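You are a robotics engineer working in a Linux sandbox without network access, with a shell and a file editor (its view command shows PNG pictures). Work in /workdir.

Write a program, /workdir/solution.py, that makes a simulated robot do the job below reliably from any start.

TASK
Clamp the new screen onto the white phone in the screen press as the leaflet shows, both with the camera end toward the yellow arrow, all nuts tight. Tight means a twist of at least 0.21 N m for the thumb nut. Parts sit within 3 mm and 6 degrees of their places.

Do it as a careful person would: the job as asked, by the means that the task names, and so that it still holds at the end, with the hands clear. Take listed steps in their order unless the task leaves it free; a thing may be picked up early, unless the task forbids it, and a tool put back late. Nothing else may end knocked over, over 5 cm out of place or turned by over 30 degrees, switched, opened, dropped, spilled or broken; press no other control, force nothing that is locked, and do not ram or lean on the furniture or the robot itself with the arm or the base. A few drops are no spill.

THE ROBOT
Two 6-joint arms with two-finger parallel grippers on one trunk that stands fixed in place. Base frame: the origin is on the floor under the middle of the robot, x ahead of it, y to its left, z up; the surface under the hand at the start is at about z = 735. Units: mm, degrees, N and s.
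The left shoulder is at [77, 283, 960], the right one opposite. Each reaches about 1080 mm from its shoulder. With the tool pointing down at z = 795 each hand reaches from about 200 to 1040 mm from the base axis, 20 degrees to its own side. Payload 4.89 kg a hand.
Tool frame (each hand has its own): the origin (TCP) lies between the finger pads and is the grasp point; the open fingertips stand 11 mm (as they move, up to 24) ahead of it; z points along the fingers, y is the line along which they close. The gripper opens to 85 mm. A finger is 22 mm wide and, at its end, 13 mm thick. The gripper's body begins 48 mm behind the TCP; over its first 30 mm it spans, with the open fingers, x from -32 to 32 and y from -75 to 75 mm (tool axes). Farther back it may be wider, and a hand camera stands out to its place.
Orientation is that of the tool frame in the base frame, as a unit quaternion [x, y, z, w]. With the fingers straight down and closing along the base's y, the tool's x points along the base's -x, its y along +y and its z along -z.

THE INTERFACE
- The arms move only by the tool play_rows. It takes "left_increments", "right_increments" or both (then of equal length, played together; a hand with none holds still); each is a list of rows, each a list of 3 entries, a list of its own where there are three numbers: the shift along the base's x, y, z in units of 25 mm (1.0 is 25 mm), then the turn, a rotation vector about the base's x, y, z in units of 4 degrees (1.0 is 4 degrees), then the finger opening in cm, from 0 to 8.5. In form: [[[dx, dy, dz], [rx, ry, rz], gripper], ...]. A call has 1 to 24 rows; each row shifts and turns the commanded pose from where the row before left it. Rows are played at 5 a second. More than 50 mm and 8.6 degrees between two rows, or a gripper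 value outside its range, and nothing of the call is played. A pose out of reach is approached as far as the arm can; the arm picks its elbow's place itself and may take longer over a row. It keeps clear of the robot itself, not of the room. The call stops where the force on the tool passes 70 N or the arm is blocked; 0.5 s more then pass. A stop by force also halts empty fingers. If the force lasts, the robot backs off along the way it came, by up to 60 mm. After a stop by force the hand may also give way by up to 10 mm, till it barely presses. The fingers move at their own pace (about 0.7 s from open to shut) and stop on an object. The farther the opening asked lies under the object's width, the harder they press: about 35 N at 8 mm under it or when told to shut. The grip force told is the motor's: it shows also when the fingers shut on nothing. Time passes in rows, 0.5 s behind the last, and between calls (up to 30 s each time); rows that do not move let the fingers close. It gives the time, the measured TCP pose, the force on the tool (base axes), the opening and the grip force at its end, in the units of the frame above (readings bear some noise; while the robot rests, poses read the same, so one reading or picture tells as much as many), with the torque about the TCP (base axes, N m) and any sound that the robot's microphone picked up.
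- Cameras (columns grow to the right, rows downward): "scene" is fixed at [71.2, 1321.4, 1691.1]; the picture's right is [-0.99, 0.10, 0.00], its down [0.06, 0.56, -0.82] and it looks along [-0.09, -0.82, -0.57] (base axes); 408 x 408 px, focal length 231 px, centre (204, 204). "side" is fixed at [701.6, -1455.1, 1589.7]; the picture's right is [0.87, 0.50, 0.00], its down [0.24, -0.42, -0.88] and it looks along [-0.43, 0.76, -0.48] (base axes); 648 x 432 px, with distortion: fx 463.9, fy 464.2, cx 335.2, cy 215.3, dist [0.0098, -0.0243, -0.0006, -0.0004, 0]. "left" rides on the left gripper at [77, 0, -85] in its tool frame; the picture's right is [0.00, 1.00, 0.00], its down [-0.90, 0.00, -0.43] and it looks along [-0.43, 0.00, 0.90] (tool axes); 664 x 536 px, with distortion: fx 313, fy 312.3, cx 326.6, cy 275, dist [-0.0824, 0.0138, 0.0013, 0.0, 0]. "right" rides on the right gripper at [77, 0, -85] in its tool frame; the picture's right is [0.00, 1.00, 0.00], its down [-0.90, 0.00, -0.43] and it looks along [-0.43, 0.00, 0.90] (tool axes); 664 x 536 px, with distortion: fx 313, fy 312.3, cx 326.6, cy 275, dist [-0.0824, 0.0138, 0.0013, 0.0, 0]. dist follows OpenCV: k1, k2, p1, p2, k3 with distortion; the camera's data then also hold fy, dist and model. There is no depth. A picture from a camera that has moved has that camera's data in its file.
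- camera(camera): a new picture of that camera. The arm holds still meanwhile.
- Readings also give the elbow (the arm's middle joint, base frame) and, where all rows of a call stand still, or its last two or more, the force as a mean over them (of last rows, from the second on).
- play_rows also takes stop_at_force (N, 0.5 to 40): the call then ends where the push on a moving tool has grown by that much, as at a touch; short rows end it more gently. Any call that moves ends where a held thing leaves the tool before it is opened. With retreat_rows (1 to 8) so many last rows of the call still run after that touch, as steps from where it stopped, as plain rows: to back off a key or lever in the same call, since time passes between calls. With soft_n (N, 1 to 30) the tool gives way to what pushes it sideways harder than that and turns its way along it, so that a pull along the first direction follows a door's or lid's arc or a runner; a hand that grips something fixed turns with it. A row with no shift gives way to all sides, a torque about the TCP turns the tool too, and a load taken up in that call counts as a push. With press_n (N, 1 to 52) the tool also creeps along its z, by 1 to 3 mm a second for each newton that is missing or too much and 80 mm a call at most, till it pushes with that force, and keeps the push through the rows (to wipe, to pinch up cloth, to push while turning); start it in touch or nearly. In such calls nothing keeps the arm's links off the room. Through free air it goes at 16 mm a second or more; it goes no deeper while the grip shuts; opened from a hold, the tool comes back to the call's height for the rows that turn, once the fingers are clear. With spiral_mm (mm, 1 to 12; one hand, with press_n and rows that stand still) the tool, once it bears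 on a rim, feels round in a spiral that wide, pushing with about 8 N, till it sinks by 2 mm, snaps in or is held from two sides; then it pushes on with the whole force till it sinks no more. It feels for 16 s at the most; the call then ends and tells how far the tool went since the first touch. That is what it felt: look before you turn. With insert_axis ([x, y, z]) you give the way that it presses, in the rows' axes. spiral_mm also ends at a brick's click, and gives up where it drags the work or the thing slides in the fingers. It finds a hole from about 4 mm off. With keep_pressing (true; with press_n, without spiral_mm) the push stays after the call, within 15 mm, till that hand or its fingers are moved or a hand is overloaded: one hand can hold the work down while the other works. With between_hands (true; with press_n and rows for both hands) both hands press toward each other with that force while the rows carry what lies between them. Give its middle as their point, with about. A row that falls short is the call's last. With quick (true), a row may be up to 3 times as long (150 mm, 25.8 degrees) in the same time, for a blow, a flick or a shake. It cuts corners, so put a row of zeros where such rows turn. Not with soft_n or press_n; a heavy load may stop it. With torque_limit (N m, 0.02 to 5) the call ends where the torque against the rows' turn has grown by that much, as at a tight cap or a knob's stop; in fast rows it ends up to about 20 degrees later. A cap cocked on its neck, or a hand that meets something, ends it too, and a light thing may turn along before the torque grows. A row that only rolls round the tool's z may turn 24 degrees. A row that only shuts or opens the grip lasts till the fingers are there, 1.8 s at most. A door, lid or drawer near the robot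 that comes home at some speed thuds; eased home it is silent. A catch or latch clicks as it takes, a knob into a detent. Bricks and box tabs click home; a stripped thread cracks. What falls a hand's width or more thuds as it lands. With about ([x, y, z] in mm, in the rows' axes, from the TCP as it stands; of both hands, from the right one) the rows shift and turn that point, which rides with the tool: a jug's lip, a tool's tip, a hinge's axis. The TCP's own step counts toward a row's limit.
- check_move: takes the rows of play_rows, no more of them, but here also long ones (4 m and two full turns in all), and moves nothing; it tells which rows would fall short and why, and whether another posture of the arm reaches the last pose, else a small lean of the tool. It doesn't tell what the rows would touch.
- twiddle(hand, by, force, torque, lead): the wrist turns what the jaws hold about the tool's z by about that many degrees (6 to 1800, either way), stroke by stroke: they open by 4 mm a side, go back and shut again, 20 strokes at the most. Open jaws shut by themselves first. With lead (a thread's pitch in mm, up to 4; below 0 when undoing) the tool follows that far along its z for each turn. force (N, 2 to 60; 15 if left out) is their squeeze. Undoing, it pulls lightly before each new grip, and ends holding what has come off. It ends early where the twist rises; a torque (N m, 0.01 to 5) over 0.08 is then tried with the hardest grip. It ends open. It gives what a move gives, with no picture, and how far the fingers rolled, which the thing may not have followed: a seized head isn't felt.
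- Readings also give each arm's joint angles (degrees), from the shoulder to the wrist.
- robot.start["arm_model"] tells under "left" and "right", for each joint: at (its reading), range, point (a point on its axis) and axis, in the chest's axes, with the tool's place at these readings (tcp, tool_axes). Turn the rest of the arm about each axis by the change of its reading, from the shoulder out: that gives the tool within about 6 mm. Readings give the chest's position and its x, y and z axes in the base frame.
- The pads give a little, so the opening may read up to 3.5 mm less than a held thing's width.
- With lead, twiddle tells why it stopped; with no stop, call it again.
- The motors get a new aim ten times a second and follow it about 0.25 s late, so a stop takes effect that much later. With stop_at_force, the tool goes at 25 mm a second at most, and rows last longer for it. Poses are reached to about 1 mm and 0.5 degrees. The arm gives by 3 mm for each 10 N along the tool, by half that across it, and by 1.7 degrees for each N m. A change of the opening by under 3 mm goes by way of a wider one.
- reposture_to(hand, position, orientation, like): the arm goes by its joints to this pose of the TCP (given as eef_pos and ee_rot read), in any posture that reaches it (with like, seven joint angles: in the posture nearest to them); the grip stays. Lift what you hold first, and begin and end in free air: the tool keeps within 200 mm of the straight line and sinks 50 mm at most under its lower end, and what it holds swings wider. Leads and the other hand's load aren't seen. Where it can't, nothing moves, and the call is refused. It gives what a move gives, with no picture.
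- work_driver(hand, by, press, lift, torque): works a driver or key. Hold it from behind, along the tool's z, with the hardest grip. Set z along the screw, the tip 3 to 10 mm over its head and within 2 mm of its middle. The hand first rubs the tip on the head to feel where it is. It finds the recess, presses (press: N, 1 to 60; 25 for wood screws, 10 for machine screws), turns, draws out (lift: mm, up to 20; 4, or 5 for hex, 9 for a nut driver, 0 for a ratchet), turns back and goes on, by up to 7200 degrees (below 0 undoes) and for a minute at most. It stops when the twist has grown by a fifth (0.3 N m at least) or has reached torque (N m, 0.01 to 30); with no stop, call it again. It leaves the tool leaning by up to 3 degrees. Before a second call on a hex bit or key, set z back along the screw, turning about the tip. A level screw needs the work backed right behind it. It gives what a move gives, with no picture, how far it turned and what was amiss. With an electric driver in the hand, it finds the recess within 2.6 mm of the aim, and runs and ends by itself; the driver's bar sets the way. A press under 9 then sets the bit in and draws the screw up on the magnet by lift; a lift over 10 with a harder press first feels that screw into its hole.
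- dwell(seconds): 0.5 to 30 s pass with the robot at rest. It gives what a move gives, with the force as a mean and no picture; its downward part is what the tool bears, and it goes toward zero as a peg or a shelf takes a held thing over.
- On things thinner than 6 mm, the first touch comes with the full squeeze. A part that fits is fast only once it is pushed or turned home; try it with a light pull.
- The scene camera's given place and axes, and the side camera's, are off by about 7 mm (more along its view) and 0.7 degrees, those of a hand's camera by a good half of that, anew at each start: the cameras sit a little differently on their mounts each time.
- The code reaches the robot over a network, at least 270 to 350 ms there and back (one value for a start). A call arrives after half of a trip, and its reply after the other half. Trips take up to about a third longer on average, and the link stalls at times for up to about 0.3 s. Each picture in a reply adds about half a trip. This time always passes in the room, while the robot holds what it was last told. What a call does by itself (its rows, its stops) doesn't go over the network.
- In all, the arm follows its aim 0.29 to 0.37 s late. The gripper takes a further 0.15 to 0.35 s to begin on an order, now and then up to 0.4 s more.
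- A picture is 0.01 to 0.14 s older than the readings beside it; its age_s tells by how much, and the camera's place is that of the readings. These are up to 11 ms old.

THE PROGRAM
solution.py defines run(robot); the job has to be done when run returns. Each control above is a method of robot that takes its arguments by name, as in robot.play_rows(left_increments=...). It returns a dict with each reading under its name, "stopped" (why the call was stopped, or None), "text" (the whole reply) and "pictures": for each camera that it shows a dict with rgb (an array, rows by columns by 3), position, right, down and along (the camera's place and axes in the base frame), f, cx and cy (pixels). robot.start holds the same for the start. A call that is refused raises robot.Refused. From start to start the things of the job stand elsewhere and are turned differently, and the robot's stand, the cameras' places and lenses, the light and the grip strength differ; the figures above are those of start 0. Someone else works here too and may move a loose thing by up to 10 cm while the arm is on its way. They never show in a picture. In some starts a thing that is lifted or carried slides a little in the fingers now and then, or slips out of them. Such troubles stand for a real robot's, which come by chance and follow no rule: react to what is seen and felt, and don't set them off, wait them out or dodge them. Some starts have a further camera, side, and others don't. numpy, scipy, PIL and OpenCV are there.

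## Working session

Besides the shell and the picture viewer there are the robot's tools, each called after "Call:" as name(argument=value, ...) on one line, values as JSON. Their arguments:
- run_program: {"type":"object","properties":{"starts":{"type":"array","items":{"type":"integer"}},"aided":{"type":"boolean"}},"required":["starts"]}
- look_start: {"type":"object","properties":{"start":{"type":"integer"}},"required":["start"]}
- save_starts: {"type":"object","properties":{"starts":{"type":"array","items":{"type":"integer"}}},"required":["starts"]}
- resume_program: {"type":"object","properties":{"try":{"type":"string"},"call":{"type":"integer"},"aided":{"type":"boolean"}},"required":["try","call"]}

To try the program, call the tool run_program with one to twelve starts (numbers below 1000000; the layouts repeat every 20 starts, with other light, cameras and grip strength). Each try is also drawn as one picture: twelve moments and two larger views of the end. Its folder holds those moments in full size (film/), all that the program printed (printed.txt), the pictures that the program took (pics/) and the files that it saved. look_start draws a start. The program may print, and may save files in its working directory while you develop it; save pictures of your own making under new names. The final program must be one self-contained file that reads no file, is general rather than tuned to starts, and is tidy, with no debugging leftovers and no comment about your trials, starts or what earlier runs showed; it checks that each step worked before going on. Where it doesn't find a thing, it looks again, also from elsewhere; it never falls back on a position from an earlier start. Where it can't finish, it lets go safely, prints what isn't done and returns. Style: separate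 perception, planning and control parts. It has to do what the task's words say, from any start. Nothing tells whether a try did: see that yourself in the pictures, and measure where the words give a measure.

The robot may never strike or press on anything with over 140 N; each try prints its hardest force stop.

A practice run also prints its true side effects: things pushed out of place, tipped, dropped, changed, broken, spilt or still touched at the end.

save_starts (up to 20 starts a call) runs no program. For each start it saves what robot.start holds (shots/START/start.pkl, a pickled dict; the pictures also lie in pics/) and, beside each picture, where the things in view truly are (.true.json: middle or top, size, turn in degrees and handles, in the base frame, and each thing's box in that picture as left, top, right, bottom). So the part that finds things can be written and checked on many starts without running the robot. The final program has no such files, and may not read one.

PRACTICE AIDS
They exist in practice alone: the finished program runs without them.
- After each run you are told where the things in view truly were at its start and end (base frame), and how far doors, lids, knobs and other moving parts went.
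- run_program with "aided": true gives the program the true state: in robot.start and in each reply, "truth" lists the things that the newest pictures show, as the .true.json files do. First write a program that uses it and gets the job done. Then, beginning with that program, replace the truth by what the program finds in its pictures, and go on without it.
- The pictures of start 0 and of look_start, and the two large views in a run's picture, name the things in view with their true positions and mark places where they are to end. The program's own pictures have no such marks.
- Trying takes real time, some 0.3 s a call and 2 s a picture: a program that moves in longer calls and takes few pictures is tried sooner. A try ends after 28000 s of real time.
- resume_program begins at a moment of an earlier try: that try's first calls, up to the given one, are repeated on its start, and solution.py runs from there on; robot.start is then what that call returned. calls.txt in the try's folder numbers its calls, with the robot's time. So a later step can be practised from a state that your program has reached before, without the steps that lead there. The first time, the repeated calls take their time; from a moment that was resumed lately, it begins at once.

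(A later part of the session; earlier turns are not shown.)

```bash
cd /workdir/dev; wc -l src/*.py; cat build.sh; cat src/10_geometry.py src/20_things.py
```

```text
  115 src/10_geometry.py
  250 src/20_things.py
  158 src/30_view.py
  296 src/40_find.py
  214 src/45_bench.py
  326 src/50_plan.py
  224 src/60_control.py
  412 src/70_job.py
 1995 total
cd /workdir/dev; cat src/*.py "$@" > /workdir/solution.py; python -m pyflakes /workdir/solution.py 2>/dev/null; python -c "import ast;ast.parse(open('/workdir/solution.py').read())"
import functools
import itertools
import re

import cv2
import numpy as np
from scipy.spatial.transform import Rotation

# =============================================================================
# Geometry (millimetres and degrees throughout)
# =============================================================================

UP = np.array([0.0, 0.0, 1.0])
POINTING_DOWN = np.diag([-1.0, 1.0, -1.0])
HALF_TURN = (0, 0, 0, 0, 0, 180)


def turn(rotation_vector):
    return Rotation.from_rotvec(rotation_vector, degrees=True).as_matrix()


def turn_vector(matrix):
    return Rotation.from_matrix(matrix).as_rotvec(degrees=True)


def wrap(angle, period=360.0):
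    return (angle + period / 2) % period - period / 2


def downward(yaw, pitch=0.0):
    """Tool axes with the fingers down and the camera looking toward the heading `yaw`."""
    return turn([0, 0, yaw]) @ turn([0, pitch, 0]) @ POINTING_DOWN


class Pose:
    """A rigid placement: axes R and origin p."""

    def __init__(self, R=None, p=(0, 0, 0)):
        self.R = np.eye(3) if R is None else np.array(R, float)
        self.p = np.array(p, float)

    @classmethod
    def level(cls, x, y, z, yaw=0.0):
        return cls(turn([0, 0, yaw]), (x, y, z))

    def __matmul__(self, other):
        return Pose(self.R @ other.R, self.apply(other.p))

    def apply(self, points):
        return np.asarray(points, float) @ self.R.T + self.p

    def inverse(self):
        return Pose(self.R.T, -self.R.T @ self.p)

    def shifted(self, shift):
        return Pose(self.R, self.p + shift)

    def at_height(self, z):
        return Pose(self.R, (self.p[0], self.p[1], z))

    def raised(self, height):
        return self.shifted(height * UP)

    def advanced(self, distance):
        """Shifted along its own z."""
        return self.shifted(distance * self.R[:, 2])

    def levelled(self):
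        return Pose.level(*self.p, self.yaw)

    def nudged(self, step):
        """Shifted along and turned about its own axes."""
        return self @ Pose(turn(step[3:]), step[:3])

    def gap_to(self, other):
        """Distance and angle to another pose."""
        return np.linalg.norm(other.p - self.p), np.linalg.norm(turn_vector(self.R.T @ other.R))

    @property
    def yaw(self):
        return np.degrees(np.arctan2(self.R[1, 0], self.R[0, 0]))

    @property
    def heading(self):
        """Of a tool that points down: where its camera looks."""
        return wrap(self.yaw + 180)

    @property
    def tilt(self):
        return np.degrees(np.arccos(min(1.0, abs(self.R[2, 2]))))


def rounded_box(length, width, radius, centre=(0.0, 0.0)):
    """Anticlockwise outline of a rectangle with round corners."""
    corners = []
    for k, (sx, sy) in enumerate([(1, 1), (-1, 1), (-1, -1), (1, -1)]):
        angles = np.radians(90 * k + np.linspace(0, 90, 5 if radius else 1))
        middle = [sx * (length / 2 - radius), sy * (width / 2 - radius)]
        corners.append(middle + radius * np.c_[np.cos(angles), np.sin(angles)])
    return np.vstack(corners) + centre


def circle(radius, centre=(0.0, 0.0), sides=24):
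    angles = (np.arange(sides) + 0.5) * 2 * np.pi / sides
    return radius / np.cos(np.pi / sides) * np.c_[np.cos(angles), np.sin(angles)] + centre


def lifted(outline, z):
    return np.c_[outline, np.full(len(outline), float(z))]


def lookup(cells, layer):
    """A raster's values at (column, row) places; beyond the raster those of its border."""
    columns = np.clip(np.rint(cells[..., 0]).astype(int), 0, layer.shape[1] - 1)
    return layer[np.clip(np.rint(cells[..., 1]).astype(int), 0, layer.shape[0] - 1), columns]


# =============================================================================
# What the things and the gripper look like
#
# A thing's frame has its origin in the middle of its top face, z up and x along
# its length: toward the camera end of phone and screen, toward the press's arrow.
# =============================================================================

ALWAYS, WALL_HIDDEN, WALL_SEEN = 0, -1, 1
BRIGHTER, EITHER, DARKER = 1, 0, -1
HOLE = "hole"


def edge_points(outline, z=0.0, inside=EITHER, when=ALWAYS, spacing=3.0, closed=True):
    """Rows of (point, outward normal, brightness inside, when it shows) along an outline."""
    outline = np.asarray(outline, float)
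    ends = np.roll(outline, -1, axis=0) if closed else outline[1:]
    rows = []
    for a, b in zip(outline, ends):
        length = np.linalg.norm(b - a)
        along = (b - a) / length
        count = max(1, int(length / spacing))
        for share in (np.arange(count) + 0.5) / count:
            rows.append([*(a + share * (b - a)), z, along[1], -along[0], 0.0, inside, when])
    return np.array(rows)


def patch(x0, x1, y0, y1):
    return rounded_box(x1 - x0, y1 - y0, 0, ((x0 + x1) / 2, (y0 + y1) / 2))


def within(outline, points):
    """How deep each point lies inside a convex anticlockwise outline; below 0 is outside."""
    sides = np.roll(outline, -1, axis=0) - outline
    inward = sides[:, ::-1] * [-1, 1] / np.linalg.norm(sides, axis=1, keepdims=True)
    return ((points[..., None, :2] - outline) * inward).sum(-1).min(-1)


def colour_patches(paint):
    """Sample points, colour and weight for each painted area; a weight below 0 marks
    where the rim's colour must not show: in the holes and in a ring around the thing."""
    outline, rim = paint[0]
    half = outline.max(0) + 8
    step = np.sqrt(half.prod()) / 24
    points = np.array(list(itertools.product(*[np.arange(-h, h, step) for h in half])))
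    depths = [within(area, points) for area, _ in paint]
    areas = [np.all([depths[k] > 1.5] + [depth < -1.5 for depth in depths[k + 1:]], axis=0) for k in range(len(paint))]
    holes = [area for area, (_, colour) in zip(areas, paint) if colour == HOLE]
    patches = [(area, colour, 1.0) for area, (_, colour) in zip(areas, paint) if colour not in (None, HOLE)]
    patches += [(np.any(holes, axis=0), rim, -1.0)] if holes else []
    patches += [((depths[0] < -3.5) & (depths[0] > -7), rim, -0.4 if holes else -1.0)]
    shuffle = np.random.default_rng(0).permutation
    return [(shuffle(points[area])[:60], colour, weight) for area, colour, weight in patches]


class Shape:
    """An upright prism under its top face."""

    def __init__(self, outline, height):
        self.outline, self.height = outline, height
        self.length, self.width = np.ptp(outline, axis=0)

    def body(self, pose, margin=0.0):
        """Corner points of its volume, those of the top face first."""
        outline = self.outline * (1 + 2 * margin / np.array([self.length, self.width]))
        return pose.apply(np.vstack([lifted(outline, 0), lifted(outline, -self.height)]))


class Kind(Shape):
    """Shape and looks of one kind of thing. `paint` lists (outline, colour) of its face, each over the ones
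    before; `back` does so for the other side, unless either side may be up. `steps` are the prisms that it
    is made of, from the face on."""

    def __init__(self, name, height, paint, edges, symmetry, count=1, back=None, steps=None):
        super().__init__(paint[0][0], height)
        self.name, self.count = name, count
        self.paint, self.back, self.steps = paint, back, steps or [self]
        self.patches = colour_patches(paint)
        self.edges = np.vstack(edges)
        self.symmetry = symmetry        # the turn after which it looks the same
        self.is_round = symmetry < 90

    def skin(self):
        """Places, normals and colours of points spread evenly over the surface, in random order."""
        random, rows, colours, top = np.random.default_rng(0), [], [], 0.0
        cell = (self.length * self.width + (self.length + self.width) * self.height) / 400
        for step in self.steps:
            grid = np.array(list(itertools.product(*[np.arange(-h, h, cell ** 0.5) for h in step.outline.max(0)])))
            grid += random.uniform(0, cell ** 0.5, grid.shape)
            for z, side, paint in (top, 1, self.paint), (top - step.height, -1, self.back or self.paint):
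                covered = [other.outline for other in self.steps if other.length < step.length and side < 0]
                for point in grid[within(step.outline, grid) > 0]:
                    if not any(within(outline, point) > 0 for outline in covered) and (side < 0 or not top):
                        rows.append([*point, z, 0, 0, side])
                        colours += [[c for area, c in [(step.outline, self.paint[0][1])] + paint
                                     if within(area, point) > 0][-1]]
            wall = edge_points(step.outline, spacing=cell / step.height)[:, :6]
            wall[:, 2] = top - random.uniform(0, step.height, len(wall))
            rows, colours, top = rows + wall.tolist(), colours + [self.paint[0][1]] * len(wall), top - step.height
        order = random.permutation(len(rows))
        return np.array(rows)[order, :3], np.array(rows)[order, 3:], np.array(colours)[order]


STUD, STUDS = Shape(circle(4, sides=8), 61.0), [(36, 46), (-36, -46), (36, -46), (-36, 46)]
GUIDE, GUIDES = Shape(rounded_box(14, 15, 0), 23.0), [(x, y) for x in (59.6, -59.6) for y in (26.1, -26.1)]
RIB, RIBS = Shape(rounded_box(4, 34, 0), 7.0), [(x, y) for x in (69.5, 136.5) for y in (-180, -90, 0, 90, 180)]
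THREAD_PITCH, THREAD_ENTRY = 1.25, 5.75      # a nut meets the thread that far above its seat
SCREEN_MARKS = np.array([(52, 14.3), (52, 14.3), (52, -4), (52, 0), (52, 4)])

_slab = rounded_box(124, 58, 8)
_board, _battery = patch(38.7, 55.2, -23, 23), patch(-38, 29.4, -5, 20.3)
_glass = patch(-44.7, 44.7, -24.8, 24.8)
_bar = rounded_box(113.4, 19.8, 4)
_bar_holes = [circle(4.5, (x, 0), 32) for x in (46, -46)]
_nut, _ring, _bore = circle(13.15, sides=10) @ turn([0, 0, 18])[:2, :2].T, circle(9.5), circle(4.5, sides=20)
_base, _mat = rounded_box(169.4, 129.4, 8), rounded_box(379, 499, 0)
_arrow = np.array([[68.85, -11.35], [83.3, 0], [68.85, 11.35]])
_guides = [np.array([[66.6, 19], [66.6, 33.6], [52.5, 33.6]])[::sx * sy] * (sx, sy)
           for sx in (1, -1) for sy in (1, -1)]

BED = Kind("red bed", 5, [(_slab, "red")], [edge_points(_slab)], 180)
PHONE = Kind("phone", 6, [(_slab, "pale"), (_board, "green"), (_battery, "grey")],
             [edge_points(_slab, 0, BRIGHTER), edge_points(_battery, 0, DARKER),
              edge_points(_board, 0, DARKER)], 360, back=[(_slab, "pale")])
SCREEN = Kind("screen", 2, [(_slab, "pale"), (_glass, "dark")],
              [edge_points(_slab), edge_points(_glass, 0, DARKER)], 360, back=[(_slab, "pale")])
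PAD = Kind("yellow pad", 5, [(_slab, "yellow")], [edge_points(_slab)], 180)
PLATE = Kind("pressure plate", 10, [(_slab, "pale"), (_glass, "pale"), (_battery, "pale")],
             [edge_points(_slab, 0, BRIGHTER)], 180)
BAR = Kind("cross bar", 8, [(_bar, "orange")] + [(hole, HOLE) for hole in _bar_holes],
           [edge_points(_bar)] + [edge_points(hole) for hole in _bar_holes], 180, 2, back=[(_bar, "orange")])
BUFFER = Kind("buffer", 12, [(_ring, "rubber"), (_bore, HOLE)],
              [edge_points(_ring, 0, EITHER, WALL_HIDDEN), edge_points(_ring, 0, BRIGHTER, WALL_SEEN),
               edge_points(_ring, -12, EITHER, WALL_SEEN), edge_points(_bore, 0, DARKER)], 15, 4)
NUT = Kind("thumb nut", 14, [(_nut, "brass"), (_bore, HOLE)],
           [edge_points(_nut, spacing=2), edge_points(_bore, 0, DARKER)], 36, 4,
           back=[(_bore, HOLE)], steps=[Shape(_nut, 9), Shape(circle(7.5), 5)])
PRESS = Kind("press", 14, [(_base, "grey"), (rounded_box(136, 72, 8), None), (_arrow, "yellow")],
             [edge_points(_base, 0, EITHER, WALL_HIDDEN, 4), edge_points(_arrow, 0, BRIGHTER)]
             + [edge_points(guide, GUIDE.height, BRIGHTER, closed=False) for guide in _guides]
             + [edge_points(circle(3.07, stud, 14), STUD.height, BRIGHTER, WALL_HIDDEN) for stud in STUDS], 360)
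MAT = Kind("mat", 2, [(_mat, None)],
           [edge_points(_mat, spacing=12)]
           + [edge_points(RIB.outline + rib, RIB.height, BRIGHTER) for rib in RIBS], 360)
LAYERS = [BED, PHONE, SCREEN, PAD, PLATE]
PARTS = LAYERS + [BAR, BUFFER, NUT]
STEEP = 45.0        # tilted farther, a part stands on edge rather than lies


class Thing:
    """One thing of a kind at a pose; `quality` tells how well the pictures bear that out."""

    def __init__(self, kind, pose, quality=1.0):
        self.kind, self.pose, self.quality = kind, pose, quality

    def body(self, margin=0.0):
        return self.kind.body(self.pose, margin)

    def turned_over(self):
        """The thing in the same space, with its face where its back was."""
        return Thing(self.kind, self.pose.nudged([0, 0, -self.kind.height, 180, 0, 0]), self.quality)

    @property
    def is_face_down(self):
        return self.pose.R[2, 2] < 0

    @property
    def is_overturned(self):
        return self.is_face_down or self.pose.tilt > STEEP

    @property
    def upper_side(self):
        return (self.turned_over() if self.is_face_down else self).pose

    def footprint(self, margin=0.0):
        return self.kind.body(self.upper_side, margin)[:len(self.kind.outline), :2]

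    def top_at(self, points):
        """The height of its upper side's plane over the given places."""
        side = self.upper_side
        return side.p[2] - (points[..., :2] - side.p[:2]) @ side.R[:2, 2] / max(side.R[2, 2], 0.01)

    def overlap(self, other, margin=0.0):
        """Area and middle of the part of the table that both of them stand over."""
        area, corners = cv2.intersectConvexConvex(self.footprint(margin).astype(np.float32),
                                                  other.footprint().astype(np.float32))
        return area, corners.reshape(-1, 2).mean(0) if area > 0 else None


def clearest(things):
    return max(things, key=lambda thing: thing.quality, default=None)


def standing_on(pose, shape, places):
    """Things of one shape that stand at places given in a frame: ribs on the mat, studs and guides on the press."""
    return [Thing(shape, pose.nudged([x, y, shape.height, 0, 0, 0])) for x, y in places]


def uprights(press):
    return standing_on(press, STUD, STUDS) + standing_on(press, GUIDE, GUIDES)


FULL_OPENING = 85.0
CAMERA_PLACE = np.array([77.0, 0.0, -85.0])     # in the tool frame
CLEAR_SIGHT = np.array([-0.25, 0.0, 0.968])     # toward the middle of what the fingers leave of the picture


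def tip_reach(opening):
    """How far the fingertips stand ahead of the TCP; they swing on an arc."""
    return 24.5 - 0.96 * (57 - np.sqrt(57 ** 2 - (opening / 2 - 5.1) ** 2))


def hand_sections(opening):
    """The hand as convex blocks in the tool frame, each a list of (half x, y from, y to, z)."""
    y, tip = opening / 2, tip_reach(opening)
    finger = [[(11, y, y + 7, tip), (11, y, y + 7, tip - 39)],
              [(8, y + 6, y + 13, tip - 3), (13, y + 5, y + 18, tip - 39)],
              [(13, y + 2, y + 18, tip - 39), (10, y + 2, y + 38, tip - 53), (20, 4, 30, -60)],
              [(13, y + 22, max(y + 41, 70), tip - 54), (15, 35, 78, -75)]]
    blocks = [[(x, side * a, side * b, z) for x, a, b, z in block] for block in finger for side in (1, -1)]
    return blocks + [[(13, -38, 38, -48), (32, -40, 40, -62), (38, -45, 45, -80)]]


def hand_blocks(opening):
    """Corner points of each block of the hand."""
    return [np.array([(sx * x, y, z) for x, a, b, z in block for sx in (1, -1) for y in (a, b)], float)
            for block in hand_sections(opening)]


def hand_points(opening):
    """Points that fill the hand and its camera, to test them against the surroundings."""
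    def span(a, b, step):
        return np.linspace(a, b, int(abs(b - a) / step) + 2)

    points = list(itertools.product(span(55, 105, 12), span(-25, 25, 12), [-75]))
    for block in hand_sections(opening):
        for lower, upper in zip(np.array(block), np.array(block[1:])):
            for share in np.linspace(0, 1, 4):
                x, a, b, z = lower + share * (upper - lower)
                step = 7 if z < 10 else 3
                points += itertools.product(span(-x, x, step), span(a, b, step), [z])
    return np.array(points)


@functools.lru_cache(maxsize=None)
def swept_by_hand(width, opening):
    """The points of the hand both open and closed on a width, with the fingertips at z = 0."""
    return np.vstack([hand_points(w) - tip_reach(w) * UP for w in (opening, width + 2)])
```

```bash
cd /workdir/dev; cat src/30_view.py src/40_find.py
```

```text
# =============================================================================
# Perception: cameras and model fitting
# =============================================================================

class Mount:
    """How a hand camera really sits: a lever from the TCP and a twist, in its reported axes."""

    SPREAD = np.array([4.0, 4.0, 7.0, 0.4, 0.4, 0.4])

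    def __init__(self, picture, tool):
        axes = reported_axes(picture)
        self.nominal = np.r_[axes.T @ (np.array(picture["position"]) - tool.p), 0, 0, 0]
        self.values = self.nominal.copy()
        self.calibrated = False


def reported_axes(picture):
    u, _, vt = np.linalg.svd(np.array([picture["right"], picture["down"], picture["along"]]).T)
    return u @ vt


class View:
    """One picture with the geometry that belongs to it; a fixed camera has no tool."""

    def __init__(self, picture, tool=None, opening=None, mount=None):
        self.image = np.asarray(picture["rgb"])[..., :3].astype(np.float32)
        self.focal = np.array([picture["f"], picture.get("fy", picture["f"])])
        self.centre = np.array([picture["cx"], picture["cy"]])
        self.distortion = np.array(picture.get("dist", np.zeros(5)), float)
        self.axes, self.tool = reported_axes(picture), tool or Pose()
        self.mount = mount or Mount(picture, self.tool)
        self.colours = {}
        self.free = np.zeros(self.image.shape[:2], bool)
        self.free[3:-3, 3:-3] = True
        if tool:
            self.free = self.without([tool.apply(block) for block in hand_blocks(opening)], 5)

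    def camera(self, values=None):
        values = self.mount.values if values is None else values
        return Pose(self.axes @ turn(values[3:]), self.tool.p + self.axes @ values[:3])

    def project(self, points, camera=None):
        """Pixels of base-frame points; points out of sight land far outside the picture."""
        local = (camera or self.camera()).inverse().apply(points)
        depth = np.maximum(local[..., 2], 1.0)
        x, y = local[..., 0] / depth, local[..., 1] / depth
        k1, k2, p1, p2, k3 = self.distortion
        r2 = np.minimum(x * x + y * y, 3.0)
        gain = 1 + r2 * (k1 + r2 * (k2 + r2 * k3))
        u = x * gain + 2 * p1 * x * y + p2 * (r2 + 2 * x * x)
        v = y * gain + 2 * p2 * x * y + p1 * (r2 + 2 * y * y)
        return np.clip(np.stack([u, v], -1) * self.focal + self.centre, -4000, 4000)

    def covered_by(self, bodies, margin=0):
        """The mask of the pixels that the given convex bodies cover."""
        covered = np.zeros(self.free.shape, np.uint8)
        for body in bodies:
            between = (body[:, None] + body[None]).reshape(-1, 3) / 2
            cv2.fillConvexPoly(covered, cv2.convexHull(self.project(between).round().astype(np.int32)), 1)
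        return cv2.dilate(covered, np.ones((2 * margin + 1,) * 2, np.uint8)) > 0

    def without(self, bodies, margin=2):
        """The mask of usable pixels, less those that the given convex bodies cover."""
        return self.free & ~self.covered_by(bodies, margin) if len(bodies) else self.free

    def sample(self, pixels, method=cv2.INTER_LINEAR):
        pixels = pixels.astype(np.float32)
        return cv2.remap(self.image, pixels[..., 0], pixels[..., 1], method)

    def shows(self, pixels, mask=None):
        return lookup(pixels, self.free if mask is None else mask)

    def nearest_edges(self, pixels, normals, inside, reach):
        """Offset along each normal to the best colour edge, and that edge's strength."""
        steps = np.arange(-reach - 1, reach + 1.01, 0.5)
        line = pixels[:, None] + steps[None, :, None] * normals[:, None]
        across = 0.7 * (normals[:, ::-1] * [1, -1])[:, None]
        profile = sum(self.sample(line + k * across, method=cv2.INTER_CUBIC) for k in (-1, 0, 1)) / 3
        change = profile[:, 2:] - profile[:, :-2]
        strength = np.linalg.norm(change, axis=2) * (change.sum(2) * inside[:, None] <= 0)
        before, here, after = strength[:, :-2], strength[:, 1:-1], strength[:, 2:]
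        steps = steps[2:-2]
        merit = np.where((here >= before) & (here > after), here * np.exp(-(steps / reach) ** 2), 0)
        best = (np.arange(len(pixels)), merit.argmax(1))
        bend = np.minimum(before[best] - 2 * here[best] + after[best], -1e-6)
        offset = steps[best[1]] + np.clip(0.25 * (before[best] - after[best]) / bend, -0.25, 0.25)
        return offset, np.where(merit[best] > 0, here[best], 0)


class Match:
    """The edge points of a thing paired with the edges that one view shows."""

    MIN_STRENGTH = 9.0

    def __init__(self, kind, pose, view, mask, reach):
        camera = view.camera()
        points, outward = pose.apply(kind.edges[:, :3]), kind.edges[:, 3:6] @ pose.R.T
        pixels = view.project(points, camera)
        along = view.project(points + 0.1 * np.cross(pose.R[:, 2], outward), camera) - pixels
        normals = along[:, ::-1] * [-1, 1] / (np.linalg.norm(along, axis=1, keepdims=True) + 1e-9)
        facing = ((camera.p - points) * outward).sum(1)
        expected = view.shows(pixels, mask) & (facing * kind.edges[:, 7] >= 0)
        offset, strength = view.nearest_edges(pixels, normals, kind.edges[:, 6], reach)
        found = expected & (strength > self.MIN_STRENGTH)
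        self.view, self.expected, self.found = view, expected, found
        self.points, self.normals = kind.edges[found, :3], normals[found]
        self.targets = (pixels + offset[:, None] * normals)[found]

    def errors(self, pose, mount_values=None):
        pixels = self.view.project(pose.apply(self.points), self.view.camera(mount_values))
        return ((pixels - self.targets) * self.normals).sum(1)

    def agreeing(self, pose):
        """For each edge point, whether the view shows an edge just there."""
        close = self.found.copy()
        close[self.found] = np.abs(self.errors(pose)) < 0.9
        return close


WIDE, NARROW = (7, 5, 3, 2, 1.5, 1.5), (3, 2, 1.5, 1.5)
LOOSE = (20, 20, 8, 10, 10, 20)
LEVEL = (20, 20, 0.01, 0.01, 0.01, 20)
UPRIGHT = (20, 20, 10, 0.01, 0.01, 20)
NEARLY_LEVEL = (20, 20, 0.2, 1, 1, 20)
STEADY = (1.5, 1.5, 0.1, 0.1, 0.1, 1.5)
SEATED = (1, 1, 0.5, 0.3, 0.3, 2)
ON_THREAD = (0.3, 0.3, 5, 1, 1, 20)


def fit_pose(kind, guess, views, spread=LOOSE, reaches=WIDE, hidden_by=(), mount=None):
    """Refine a pose on the edges in the views; `spread` is how far each of its six
    coordinates may be off. With `mount`, that camera is calibrated along with it.
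    The quality of the resulting thing is the share of its edges that the views show."""
    masks = [view.without(hidden_by) for view in views]
    weight = 1 / np.r_[spread, Mount.SPREAD if mount else []]
    state = np.r_[np.zeros(6), mount.values - mount.nominal if mount else []]

    def errors(matches, x):
        pose = guess.nudged(x[:6])
        return np.concatenate([m.errors(pose, mount.nominal + x[6:] if mount else None) for m in matches])

    for reach in reaches:
        matches = [Match(kind, guess.nudged(state[:6]), view, mask, reach) for view, mask in zip(views, masks)]
        error = errors(matches, state)
        slope = np.array([errors(matches, state + 0.01 * unit) - error for unit in np.eye(len(state))]).T / 0.01
        step = np.zeros(len(state))
        for scale in (1.0, 0.6, 0.4, 0.3, 0.25):
            trust = 1 / (1 + ((error + slope @ step) / (scale * reach)) ** 2)
            step = -np.linalg.solve((slope.T * trust) @ slope + np.diag(weight ** 2),
                                    (slope.T * trust) @ error + weight ** 2 * state)
        state = state + step
        if mount:
            mount.values = mount.nominal + state[6:]
    pose = guess.nudged(state[:6])
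    agreeing, expected = np.sum([(m.agreeing(pose).sum(), m.expected.sum()) for m in matches], axis=0)
    return Thing(kind, pose, agreeing / max(expected, 12))


# =============================================================================
# Perception: finding the mat and the things on it
# =============================================================================

class Grid:
    """A level grid of points, to lay pictures out as seen from above."""

    def __init__(self, frame, size, step):
        self.frame, self.step = frame, step
        self.half = np.ceil(np.array(size) / 2 / step).astype(int)
        xs, ys = np.meshgrid(*[np.arange(-n, n + 1) * step for n in self.half])
        self.points = frame.apply(np.stack([xs, ys, np.zeros_like(xs)], -1))
        self.shape = xs.shape

    def cells(self, points):
        """Column and row of base-frame points."""
        return (points[..., :2] - self.frame.p[:2]) @ self.frame.R[:2, :2] / self.step + self.half

    def cover(self, outline):
        mask = np.zeros(self.shape, np.uint8)
        cv2.fillConvexPoly(mask, cv2.convexHull((self.cells(outline) * 16).round().astype(np.int32)), 1, shift=4)
        return mask > 0

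    def disc(self, radius):
        return cv2.getStructuringElement(cv2.MORPH_ELLIPSE, (2 * int(round(radius / self.step)) + 1,) * 2)

    def without_specks(self, mask, radius):
        return cv2.morphologyEx(mask.astype(np.uint8), cv2.MORPH_OPEN, self.disc(radius)) > 0


MIN_QUALITY = 0.6       # under this, a sighting is not believed
MAT_COLOUR = np.array([84.0, 140.0, 194.0])
ANY_HUE = (-60, 300)
COLOURS = {  # ranges of hue, saturation and value, once the light is evened out on the mat
    "blue": [(195, 232, 0.3, 1, 0.12, 9)],
    "wood": [(12, 45, 0.25, 0.8, 0.25, 9)],
    "red": [(-14, 12, 0.35, 1, 0.45, 9)],
    "orange": [(10, 34, 0.4, 1, 0.6, 9), (25, 50, 0.2, 0.44, 0.82, 9)],       # plain, and with a gleam on it
    "yellow": [(37, 85, 0.2, 1, 0.5, 9)],
    "green": [(90, 170, 0.15, 1, 0.3, 9)],
    "brass": [(35, 100, 0.2, 1, 0.55, 9), (*ANY_HUE, 0, 0.25, 0.72, 9)],
    "pale": [(*ANY_HUE, 0, 0.27, 0.6, 9)],
    "grey": [(*ANY_HUE, 0, 0.3, 0.2, 0.62)],
    "rubber": [(*ANY_HUE, 0, 0.35, 0.2, 0.45)],
    "dark": [(*ANY_HUE, 0, 0.4, 0, 0.8)]}


def hue_saturation_value(image):
    smooth = cv2.GaussianBlur(image.astype(np.float32), (0, 0), 0.6)
    hue, saturation, value = cv2.split(cv2.cvtColor(smooth / 255, cv2.COLOR_RGB2HSV))
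    return np.dstack([(hue + 60) % 360 - 60, saturation, value])


def in_range(channels, limits):
    return cv2.inRange(channels, limits[::2], limits[1::2]) > 0


def mat_pixels(view):
    return in_range(hue_saturation_value(view.image), (198, 228, 0.47, 1, 0.15, 9)) & view.free


def colour_mask(view, colour):
    """The pixels of a view that have the named colour."""
    if not view.colours:
        mat = mat_pixels(view)
        gain = MAT_COLOUR / np.median(view.image[mat], axis=0) if mat.sum() > 2000 else 1.0
        channels = hue_saturation_value(view.image * gain)
        for name, ranges in COLOURS.items():
            view.colours[name] = np.any([in_range(channels, limits) for limits in ranges], axis=0)
    return view.colours[colour]


def find_mat(views, level):
    """The rough pose of the blue mat, or None."""
    grid = Grid(Pose(p=(600, 0, level)), (1200, 2000), 4.0)
    blue = np.any([lookup(view.project(grid.points), mat_pixels(view)) for view in views], axis=0)
    blue = cv2.morphologyEx(grid.without_specks(blue, 4).astype(np.uint8), cv2.MORPH_CLOSE, grid.disc(30))
    _, labels, stats, _ = cv2.connectedComponentsWithStats(blue)
    areas = stats[1:, cv2.CC_STAT_AREA] * grid.step ** 2
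    if not len(areas) or areas.max() < 150 ** 2:
        return None
    centre, size, yaw = cv2.minAreaRect(grid.points[labels == areas.argmax() + 1][:, :2].astype(np.float32))
    return Pose.level(*centre, level, wrap(yaw + 90 * (size[0] > size[1]), 180))


def fit_mat(guess, press, views, hidden_by):
    """The mat's exact pose, turned so that its ribs are on the half where the press does not stand."""
    if guess.inverse().apply(press.p)[0] > 0:
        guess = guess.nudged(HALF_TURN)
    return fit_pose(MAT, guess, views, LEVEL, (5, 4) + NARROW, hidden_by).pose


class TopView:
    """What several views show on one level plane, as the share of each colour in each cell."""

    def __init__(self, views, frame, size):
        self.views, self.grid, self.maps = views, Grid(frame, size, 2.0), {}
        self.pixels = [view.project(self.grid.points) for view in views]
        self.weights = []
        for view, pixels in zip(views, self.pixels):
            ray = view.camera().p - self.grid.points
            steep = ray[..., 2] / np.linalg.norm(ray, axis=-1)
            self.weights.append(view.shows(pixels) * steep ** 6)
        self.total = np.sum(self.weights, axis=0)

    def share(self, colour):
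        if colour not in self.maps:
            votes = sum(weight * lookup(pixels, colour_mask(view, colour))
                        for view, pixels, weight in zip(self.views, self.pixels, self.weights))
            share = np.where(self.total > 0, votes / (self.total + 1e-9), 0.3).astype(np.float32)
            self.maps[colour] = cv2.GaussianBlur(share, (0, 0), 0.7)
        return self.maps[colour]

    def proposals(self, kind):
        """Poses at which the colours look like this kind of thing, best first."""
        grid, stride, border = self.grid, 1 if kind.width < 40 else 2, int(kind.length / 2)
        painted = np.max([self.share(colour) for _, colour, weight in kind.patches if weight > 0], axis=0)
        reach = max(1, int(kind.width / grid.step / 1.5)) | 1
        seeds = np.argwhere(cv2.blur(painted, (reach, reach))[::stride, ::stride] > 0.45)[:, ::-1] * stride
        strides = np.array([1, grid.shape[1] + 2 * border])
        places = (seeds + border) @ strides
        yaws = [0] if kind.is_round else np.arange(0, kind.symmetry, 5)
        scores = np.ones((len(yaws), len(seeds)), np.float32)
        for points, colour, weight in kind.patches[::-1]:
            layer = np.pad(self.share(colour), border, constant_values=0.3).ravel()
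            for row, yaw in zip(scores, yaws):
                alive = row > 0.45
                offsets = np.rint(points[:32] @ turn([0, 0, yaw])[:2, :2].T / grid.step).astype(int) @ strides
                share = layer[offsets[:, None] + places[alive]].mean(0).clip(0, 1)
                row[alive] *= (share if weight > 0 else 1 + weight * share) ** (1.5 / len(kind.patches))
        off_mat = -within(MAT.outline, (seeds - grid.half) * grid.step)
        scores = (scores > 0.45) * (scores + 0.1 * (off_mat < 25))
        while scores.any():
            best, seed = np.unravel_index(scores.argmax(), scores.shape)
            place = grid.points[seeds[seed, 1], seeds[seed, 0]]
            yield Pose.level(*place, grid.frame.yaw + yaws[best])
            apart = (seeds - seeds[seed]) * grid.step @ turn([0, 0, yaws[best]])[:2, :2]
            scores[:, (abs(apart) < (0.7 * kind.length, 0.7 * kind.width)).all(1)] = 0


def colour_share(colour, points, views, masks):
    """The share of the points that the views show in a colour; None if too few of them are in sight."""
    hits = []
    for view, mask in zip(views, masks):
        pixels = view.project(points)
        hits.extend(lookup(pixels[view.shows(pixels, mask)], colour_mask(view, colour)))
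    return np.mean(hits) if len(hits) > 0.2 * len(points) else None


def colour_score(kind, pose, views, hidden_by=()):
    """The share of sample points with the right colour, in the patch where it is lowest."""
    if kind is PRESS:
        hidden_by = [*hidden_by, *(part.body(1) for part in uprights(pose))]
    masks, shares = [view.without(hidden_by) for view in views], []
    for points, colour, weight in kind.patches:
        share = colour_share(colour, pose.apply(lifted(points, 0)), views, masks)
        if share is not None:
            shares.append(share if weight > 0 else 1 + 0.7 * weight * share)
    return min(shares, default=0.0)


def share_in_sight(thing, view, mask=None):
    return view.shows(view.project(thing.pose.apply(thing.kind.edges[:, :3])), mask).mean()


def screen_faces_forward(pose, views):
    """Whether the screen's lens and slot are at the pose's +x end rather than at the other."""
    def darkness(end):
        contrast = []
        for view in views:
            marks, frame = (view.project(end.apply(lifted(SCREEN_MARKS + (dx, 0), 0))) for dx in (0, 5.5))
            if view.shows(marks).all() and view.shows(frame).all():
                dark, light = (view.sample(pixels[None])[0].mean() for pixels in (marks, frame))
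                contrast.append(1 - dark / max(light, 1))
        return np.mean(contrast) if contrast else 0.15

    return darkness(pose) >= darkness(pose.nudged(HALF_TURN))


def confirm(kind, guess, views, spread, reaches=WIDE, hidden_by=()):
    """The thing fitted from a guess, with a quality from its edges and its colours."""
    views = [view for view in views if share_in_sight(Thing(kind, guess), view) > 0.25]
    if not views:
        return Thing(kind, guess, 0.0)
    fit = fit_pose(kind, guess, views, spread, reaches, hidden_by)
    pose = fit.pose
    if kind is SCREEN and not screen_faces_forward(pose, views):
        pose = pose.nudged(HALF_TURN)
    return Thing(kind, pose, fit.quality * min(1.0, colour_score(kind, pose, views, hidden_by) / 0.7))


def confirm_loose(kind, guess, views, hidden_by):
    """As `confirm`, for a part that may lie aslant on something."""
    stereo = sum(share_in_sight(Thing(kind, guess), view) > 0.5 for view in views) > 1
    spread = LOOSE if stereo or kind in LAYERS else NEARLY_LEVEL
    best = confirm(kind, guess, views, spread, WIDE, hidden_by)
    if kind in LAYERS and 0.15 < best.quality < 0.88:
        level = best.pose.levelled()
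        for roll, pitch in (12, 0), (-12, 0), (0, 9), (0, -9):
            other = confirm(kind, level.nudged([0, 0, 2, roll, pitch, 0]), views, spread, WIDE, hidden_by)
            if other.quality > best.quality + 0.03:
                best = other
    return best


def follow(thing, views, hidden_by):
    """A known thing as new views show it; it keeps its height and slant unless it has moved."""
    steady = confirm(thing.kind, thing.pose, views, STEADY, NARROW, hidden_by)
    if steady.quality > 0.85:
        return steady
    moved = confirm_loose(thing.kind, thing.pose, views, hidden_by)
    if moved.quality > max(steady.quality + 0.05, MIN_QUALITY):
        return moved
    if steady.quality < MIN_QUALITY and colour_score(thing.kind, thing.pose, views, hidden_by) > 0.45:
        return Thing(thing.kind, thing.pose, MIN_QUALITY)
    return steady


class Silhouette:
    """Finds a part that may lie in any way, as the pose in which it best covers what is strange in the views.
    `backdrops` has two masks for each view: the pixels that look as they would without it, and those that do not."""

    STAGES = [(400, 9, 64), (150, 6, 96), (60, 4, 128), (20, 2.5, 256), (8, 1.5, 512), (3, 0.8, 1024)]

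    def __init__(self, kind, views, backdrops, floor):
        self.kind, self.views, self.floor = kind, views, floor
        self.random = np.random.default_rng(0)
        points, self.normals, colours = kind.skin
        self.points = points + kind.height / 2 * UP
        names, self.colours = np.unique(colours, return_inverse=True)
        self.evidence = [np.array([self.weigh(colour_mask(view, "dark" if name == HOLE else name), *backdrop)
                                   for name in names]) for view, backdrop in zip(views, backdrops)]

    @staticmethod
    def weigh(has_colour, usual, strange):
        """From -1 to 1, how far each pixel speaks for a spot of one colour being seen there."""
        votes = strange * (0.5 + 0.5 * has_colour) - (usual & ~has_colour)
        return cv2.GaussianBlur(votes.astype(np.float32), (0, 0), 1.0)

    def scores(self, axes, middles, count):
        """For many poses at once: the evidence within the outline, and the size of the outline in the views."""
        points = self.points[:count] @ axes.transpose(0, 2, 1) + middles[:, None]
        score, size = -0.02 * np.maximum(0, self.floor - points[..., 2].min(1)), 0.0
        for view, evidence in zip(self.views, self.evidence):
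            rays = view.camera().p - middles
            rays = np.einsum("nij,ni->nj", axes, rays / np.linalg.norm(rays, axis=1, keepdims=True))
            facing, pixels = np.maximum(0, rays @ self.normals[:count].T), view.project(points)
            columns, rows = np.moveaxis(np.clip(np.rint(pixels), 0, np.array(view.free.shape[::-1]) - 1), -1, 0)
            score += (facing * evidence[self.colours[:count], rows.astype(int), columns.astype(int)]).mean(1)
            size += (facing * view.shows(pixels)).mean(1)
        return score, size

    def starts(self, mat):
        """Random poses near the places over the mat that look strange from all sides."""
        corner = np.array([MAT.length / 2 + 30, MAT.width / 2 + 30, 45])
        places = mat.raised(45).apply(self.random.uniform(-corner, corner, (200000, 3)))
        votes = sum(lookup(view.project(places), evidence.max(0)) for view, evidence in zip(self.views, self.evidence))
        middles = self.random.choice(places[np.argsort(-votes)[:int(4 * self.kind.length)]], 12000)
        middles += self.random.normal(0, np.array([0.12, 0.12, 0.05]) * self.kind.length, middles.shape)
        return Rotation.from_quat(self.random.normal(size=(len(middles), 4))).as_matrix(), middles

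    def search(self, mat):
        """The best fitting thing and its score; its quality is the share of its outline that is borne out."""
        axes, middles = self.starts(mat)
        score, _ = self.scores(axes, middles, 64)
        for keep, spread, count in 2 * np.repeat(self.STAGES, 2, axis=0) / 2:
            keep, count = int(keep), int(count)
            best, tries = np.argsort(-score)[:keep], 120000 // (keep * count) + 2
            steps = self.random.normal(0, spread, (tries, keep, 6)) * (np.arange(tries) > 0)[:, None, None]
            steps = steps.reshape(-1, 6)
            axes = turn(steps[:, :3] * 60 / np.sqrt(self.kind.length * self.kind.width) * 2) @ np.tile(axes[best], (tries, 1, 1))
            middles = np.tile(middles[best], (tries, 1)) + 0.6 * steps[:, 3:]
            score, size = self.scores(axes, middles, count)
            chosen = score.reshape(tries, keep).argmax(0) * keep + np.arange(keep)
            axes, middles, score, size = axes[chosen], middles[chosen], score[chosen], size[chosen]
        best = score.argmax()
        pose = Pose(axes[best], middles[best]).advanced(self.kind.height / 2)
        return Thing(self.kind, pose, score[best] / max(size[best], 0.3)), score[best]


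def share_shown_over(thing, other, views):
    """How much of a thing's outline shows where it crosses another thing; None if out of sight."""
    crossing = within(other.footprint(), thing.pose.apply(thing.kind.edges[:, :3])) > 1.5
    matches = [Match(thing.kind, thing.pose, view, view.free, 1.5) for view in views]
    expected = sum(match.expected[crossing].sum() for match in matches)
    return sum(match.agreeing(thing.pose)[crossing].sum() for match in matches) / expected if expected > 3 else None


def coincide(one, other):
    """Whether two sightings can only be one and the same thing."""
    if one.kind is not other.kind and not (one.kind in LAYERS and other.kind in LAYERS):
        return False
    shared = one.overlap(other)[0] / (one.kind.length * one.kind.width)
    return shared > (0.4 if one.kind is other.kind else 0.8)
```

```bash
cd /workdir/dev; cat src/45_bench.py
```

```text
class Bench:
    """What is known of the mat, the press, the parts in the press and the loose parts."""

    SEARCH_MARGIN = 80.0

    def __init__(self, mat):
        self.lay_mat(mat)
        self.press = None
        self.loose = []
        self.fallen = []        # round parts that lie on their side
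        self.mounted = []       # posed in the press's frame
        self.views = []         # those of the last update
        self.failures = []      # pairs of a thing and the tool pose at which handling it went wrong

    def lay_mat(self, mat):
        self.mat, self.level = mat, mat.p[2]
        self.grid = Grid(mat.raised(5), (MAT.length + 300, MAT.width + 300), 1.5)
        self.unexplained = np.zeros(self.grid.shape, bool)          # on the mat
        self.clutter = ~self.grid.cover(MAT.body(mat, 15))          # around it, where no bare table was seen

    def ribs(self):
        return standing_on(self.mat, RIB, RIBS)

    def press_parts(self):
        return [Thing(PRESS, self.press)] + uprights(self.press)

    def stud_bodies(self):
        return [stud.body() for stud in standing_on(self.press, STUD, STUDS)]

    def placed(self, seat):
        """A thing given in the press's frame, in the base frame."""
        return Thing(seat.kind, self.press @ seat.pose)

    def stack(self):
        return [self.placed(seat) for seat in self.mounted]

    def stack_bodies(self):
        return [thing.body(0.5) for thing in self.stack()]

    def of_kind(self, kind):
        return [thing for thing in self.loose if thing.kind is kind]

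    def failures_at(self, thing):
        return [tool for missed, tool in self.failures
                if missed.kind is thing.kind and np.linalg.norm(missed.pose.p - thing.pose.p) < thing.kind.width / 2]

    def top_view(self, views, height):
        size = np.array([MAT.length, MAT.width]) + 2 * self.SEARCH_MARGIN
        return TopView(views, self.mat.raised(height), size)

    def measure_press(self, views, hidden_by=()):
        """Follow the press in new views; tells whether it stands where it was."""
        hidden_by = list(hidden_by) + self.stack_bodies()
        seen = fit_pose(PRESS, self.press, views, LEVEL, NARROW, hidden_by)
        if seen.quality < 0.7:
            seen = clearest([seen, confirm(PRESS, self.press, views, LEVEL, (10,) + WIDE, hidden_by)])
        if seen.quality > 0.5:
            self.press = seen.pose
        return seen.quality > 0.5

    def find_press(self, views):
        """Search the views for the press; tells whether it is there."""
        if self.press and self.measure_press(views):
            return True
        found = [confirm(PRESS, guess, views, LEVEL if self.mounted else UPRIGHT, (12, 9) + WIDE)
                 for guess in itertools.islice(self.top_view(views, PRESS.height).proposals(PRESS), 4)]
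        best = clearest(found)
        if best is None or best.quality < 0.3:
            return False
        self.press = best.pose
        return True

    def calibrate(self, mount, views):
        """Fit a hand camera's mount and the press to each other; tells whether they agree."""
        tries, hidden_by = [], self.stack_bodies()
        for depth in 0, 7, -7, 14, -14:
            mount.values = mount.nominal + [0, 0, depth, 0, 0, 0]
            guess = fit_pose(PRESS, self.press, views, UPRIGHT, (12, 9) + WIDE, hidden_by).pose
            tries.append((fit_pose(PRESS, guess, views, UPRIGHT, (14, 10) + WIDE, hidden_by, mount), mount.values))
            if tries[-1][0].quality > 0.92:
                break
        seen, mount.values = max(tries, key=lambda pair: pair[0].quality)
        self.press, mount.calibrated = seen.pose.levelled(), seen.quality > 0.8
        return mount.calibrated

    def measure_mat(self, views):
        """Place the mat exactly, level with the foot of the press."""
        guess = find_mat(views, self.press.p[2] - PRESS.height) or self.mat
        self.lay_mat(fit_mat(guess, self.press, views, [thing.body(1) for thing in self.press_parts() + self.loose]))

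    def update(self, views, heights=()):
        """Find the loose parts in the views; those out of sight stay as they are known.
        `heights` above the mat are searched as well, for a part that fell on the press."""
        in_sight = [thing for thing in self.loose if any(self.in_sight(thing, view) for view in views)]
        unseen = [thing for thing in self.loose if thing not in in_sight]
        found = [follow(thing, views, self.stud_bodies()) for thing in in_sight]
        for height in (None, *heights):
            top_view = self.top_view(views, height or 10.0)
            for kind in PARTS:
                found += self.search(kind, top_view, self.distinct(found, unseen) + self.stack(), not height)
        self.loose = [self.grounded(thing) for thing in self.distinct(found, unseen)]
        self.views = views
        self.mark_unexplained(views)

    def in_sight(self, thing, view):
        beside_press = thing.overlap(Thing(PRESS, self.press))[0] == 0
        blockers = [part.body() for part in self.press_parts() + self.stack()] if beside_press else []
        return share_in_sight(thing, view, view.without(blockers, 0)) > 0.7

    def search(self, kind, top_view, known, on_mat):
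        """Sightings of a kind, beyond those that are clearly known, until there are enough."""
        def is_new(guess):
            on_press = within(Thing(PRESS, self.press).footprint(), guess.p) > 0
            return not (on_mat and on_press) and not any(coincide(Thing(kind, guess), thing) for thing in clear)

        clear, found = [thing for thing in known if thing.quality > 0.8], []
        guesses = filter(is_new, top_view.proposals(kind))
        while sum(thing.kind is kind for thing in clear) < kind.count and len(found) < 3 * kind.count + 1:
            guess = next(guesses, None)
            if guess is None:
                break
            if on_mat and kind not in LAYERS:
                guess = guess.at_height(self.level + kind.height)
            seen = confirm_loose(kind, guess, top_view.views, self.stud_bodies())
            seen.quality *= any(share_in_sight(seen, view) > 0.6 for view in top_view.views)
            found.append(seen)
            if seen.quality > 0.8 and not any(coincide(seen, thing) for thing in clear):
                clear.append(seen)
        return found

    def backdrop(self, view):
        """The pixels of a view that look as the known things would make them look, and those that do not."""
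        layers = [thing for thing in self.stack() if thing.kind in LAYERS]
        on_mat, on_stack = view.covered_by([MAT.body(self.mat, -3)]), view.covered_by([t.body(1) for t in layers], 1)
        on_press = view.covered_by([PRESS.body(self.press, 1)])
        usual = (colour_mask(view, "blue") | colour_mask(view, "wood") & ~on_mat
                 | on_press & colour_mask(view, "dark") & ~colour_mask(view, "pale"))
        predictable = on_mat & ~on_stack
        for outline, colour in layers[-1].kind.paint if layers else []:
            painted = view.covered_by([layers[-1].pose.apply(lifted(outline, 0))])
            usual, predictable = np.where(painted, colour_mask(view, colour), usual), predictable | painted
        others = [thing.body(1) for thing in uprights(self.press) + self.loose + self.stack()[len(layers):]]
        shown = view.without(others + [self.press.apply(lifted(PRESS.paint[-1][0], 0))], 1)
        return shown & usual, shown & predictable & ~usual

    def distinct(self, found, unseen):
        """The best sightings, with no thing twice and no more of a kind than there are."""
        kept, stack = [], self.stack()
        found = sorted((thing for thing in found if thing.quality >= MIN_QUALITY), key=lambda t: -t.quality)
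        for thing in sorted(found + unseen, key=lambda t: t.quality < 0.75):
            rivals = kept + [part for part in stack if part.kind is thing.kind or thing.quality < 0.75]
            if sum(other.kind is thing.kind for other in rivals) < thing.kind.count and thing.pose.tilt < 50:
                if not any(coincide(thing, other) for other in rivals):
                    kept.append(thing)
        return kept

    def grounded(self, thing):
        """The thing, raised if it was measured as sunk into the mat or the table."""
        floor = self.level - MAT.height * (within(MAT.body(self.mat)[:4, :2], thing.pose.p) < 0)
        return Thing(thing.kind, thing.pose.at_height(max(thing.pose.p[2], floor + thing.kind.height)), thing.quality)

    def mark_unexplained(self, views):
        """Note where the mat and the table are covered by something that is none of the known things."""
        grid, known = self.grid, [thing.body(1.5) for thing in self.loose + self.stack() + self.press_parts()]
        seen, blue, wood = np.zeros((3, *grid.shape), bool)
        for view in views:
            pixels = view.project(grid.points)
            shown = view.shows(pixels, view.without(known))
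            seen |= shown
            blue |= shown & lookup(pixels, colour_mask(view, "blue"))
            wood |= shown & lookup(pixels, colour_mask(view, "wood"))
        vacant = ~np.any([grid.cover(body) for body in known], axis=0)
        strange = np.where(seen, ~blue, self.unexplained) & grid.cover(MAT.body(self.mat, -6))
        self.unexplained = grid.without_specks(strange & vacant, 1.5)
        self.clutter = grid.without_specks(self.clutter & ~wood & vacant, 8)

    def lies_on(self, upper, lower):
        """Whether one thing rests on another: by whose outline shows there, else by their heights."""
        area, middle = lower.overlap(upper)
        if upper is lower or area < 2:
            return False
        shown = share_shown_over(upper, lower, self.views), share_shown_over(lower, upper, self.views)
        if None not in shown and abs(shown[0] - shown[1]) > 0.3:
            return shown[0] > shown[1]
        return upper.top_at(middle) > lower.top_at(middle)

    def covers(self, thing):
        return [other for other in self.loose if self.lies_on(other, thing)]

    def seen_in(self, seat, views):
        """The part that the views show in a seat, or None; a nut may stand anywhere on its stud."""
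        kind, place = seat.kind, self.placed(seat).pose
        hidden_by = [part.body() for part in uprights(self.press)] if kind in LAYERS else self.stud_bodies()
        if kind is BUFFER:      # black on dark grey, it shows best by hiding the bar under it
            foot = place.apply(lifted(kind.patches[0][0], -kind.height))
            hidden = colour_share("dark", foot, views, [view.without(hidden_by) for view in views]) or 0.0
            return Thing(kind, place, hidden) if hidden > 0.6 else None
        if kind is NUT:
            guesses = [place.nudged([0, 0, z, 0, 0, yaw]) for z in (0, 6, 12) for yaw in (0, 18)]
            spread, highest = ON_THREAD, 16.0
        else:
            guesses, spread, highest = [place], SEATED, 3.0
        seen = clearest(confirm(kind, guess, views, spread, WIDE[1:], hidden_by) for guess in guesses)
        offset = place.inverse() @ seen.pose
        in_line = kind.is_round or (abs(wrap(offset.yaw, kind.symmetry)) < 4 and offset.tilt < 4)
        in_place = np.linalg.norm(offset.p[:2]) < 2.5 and -4 < offset.p[2] < highest
        return seen if seen.quality > 0.5 and in_line and in_place else None

    def mount(self, seat):
        if seat not in self.mounted:
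            self.mounted.append(seat)
        self.loose = [thing for thing in self.loose if not coincide(thing, self.placed(seat))]
```

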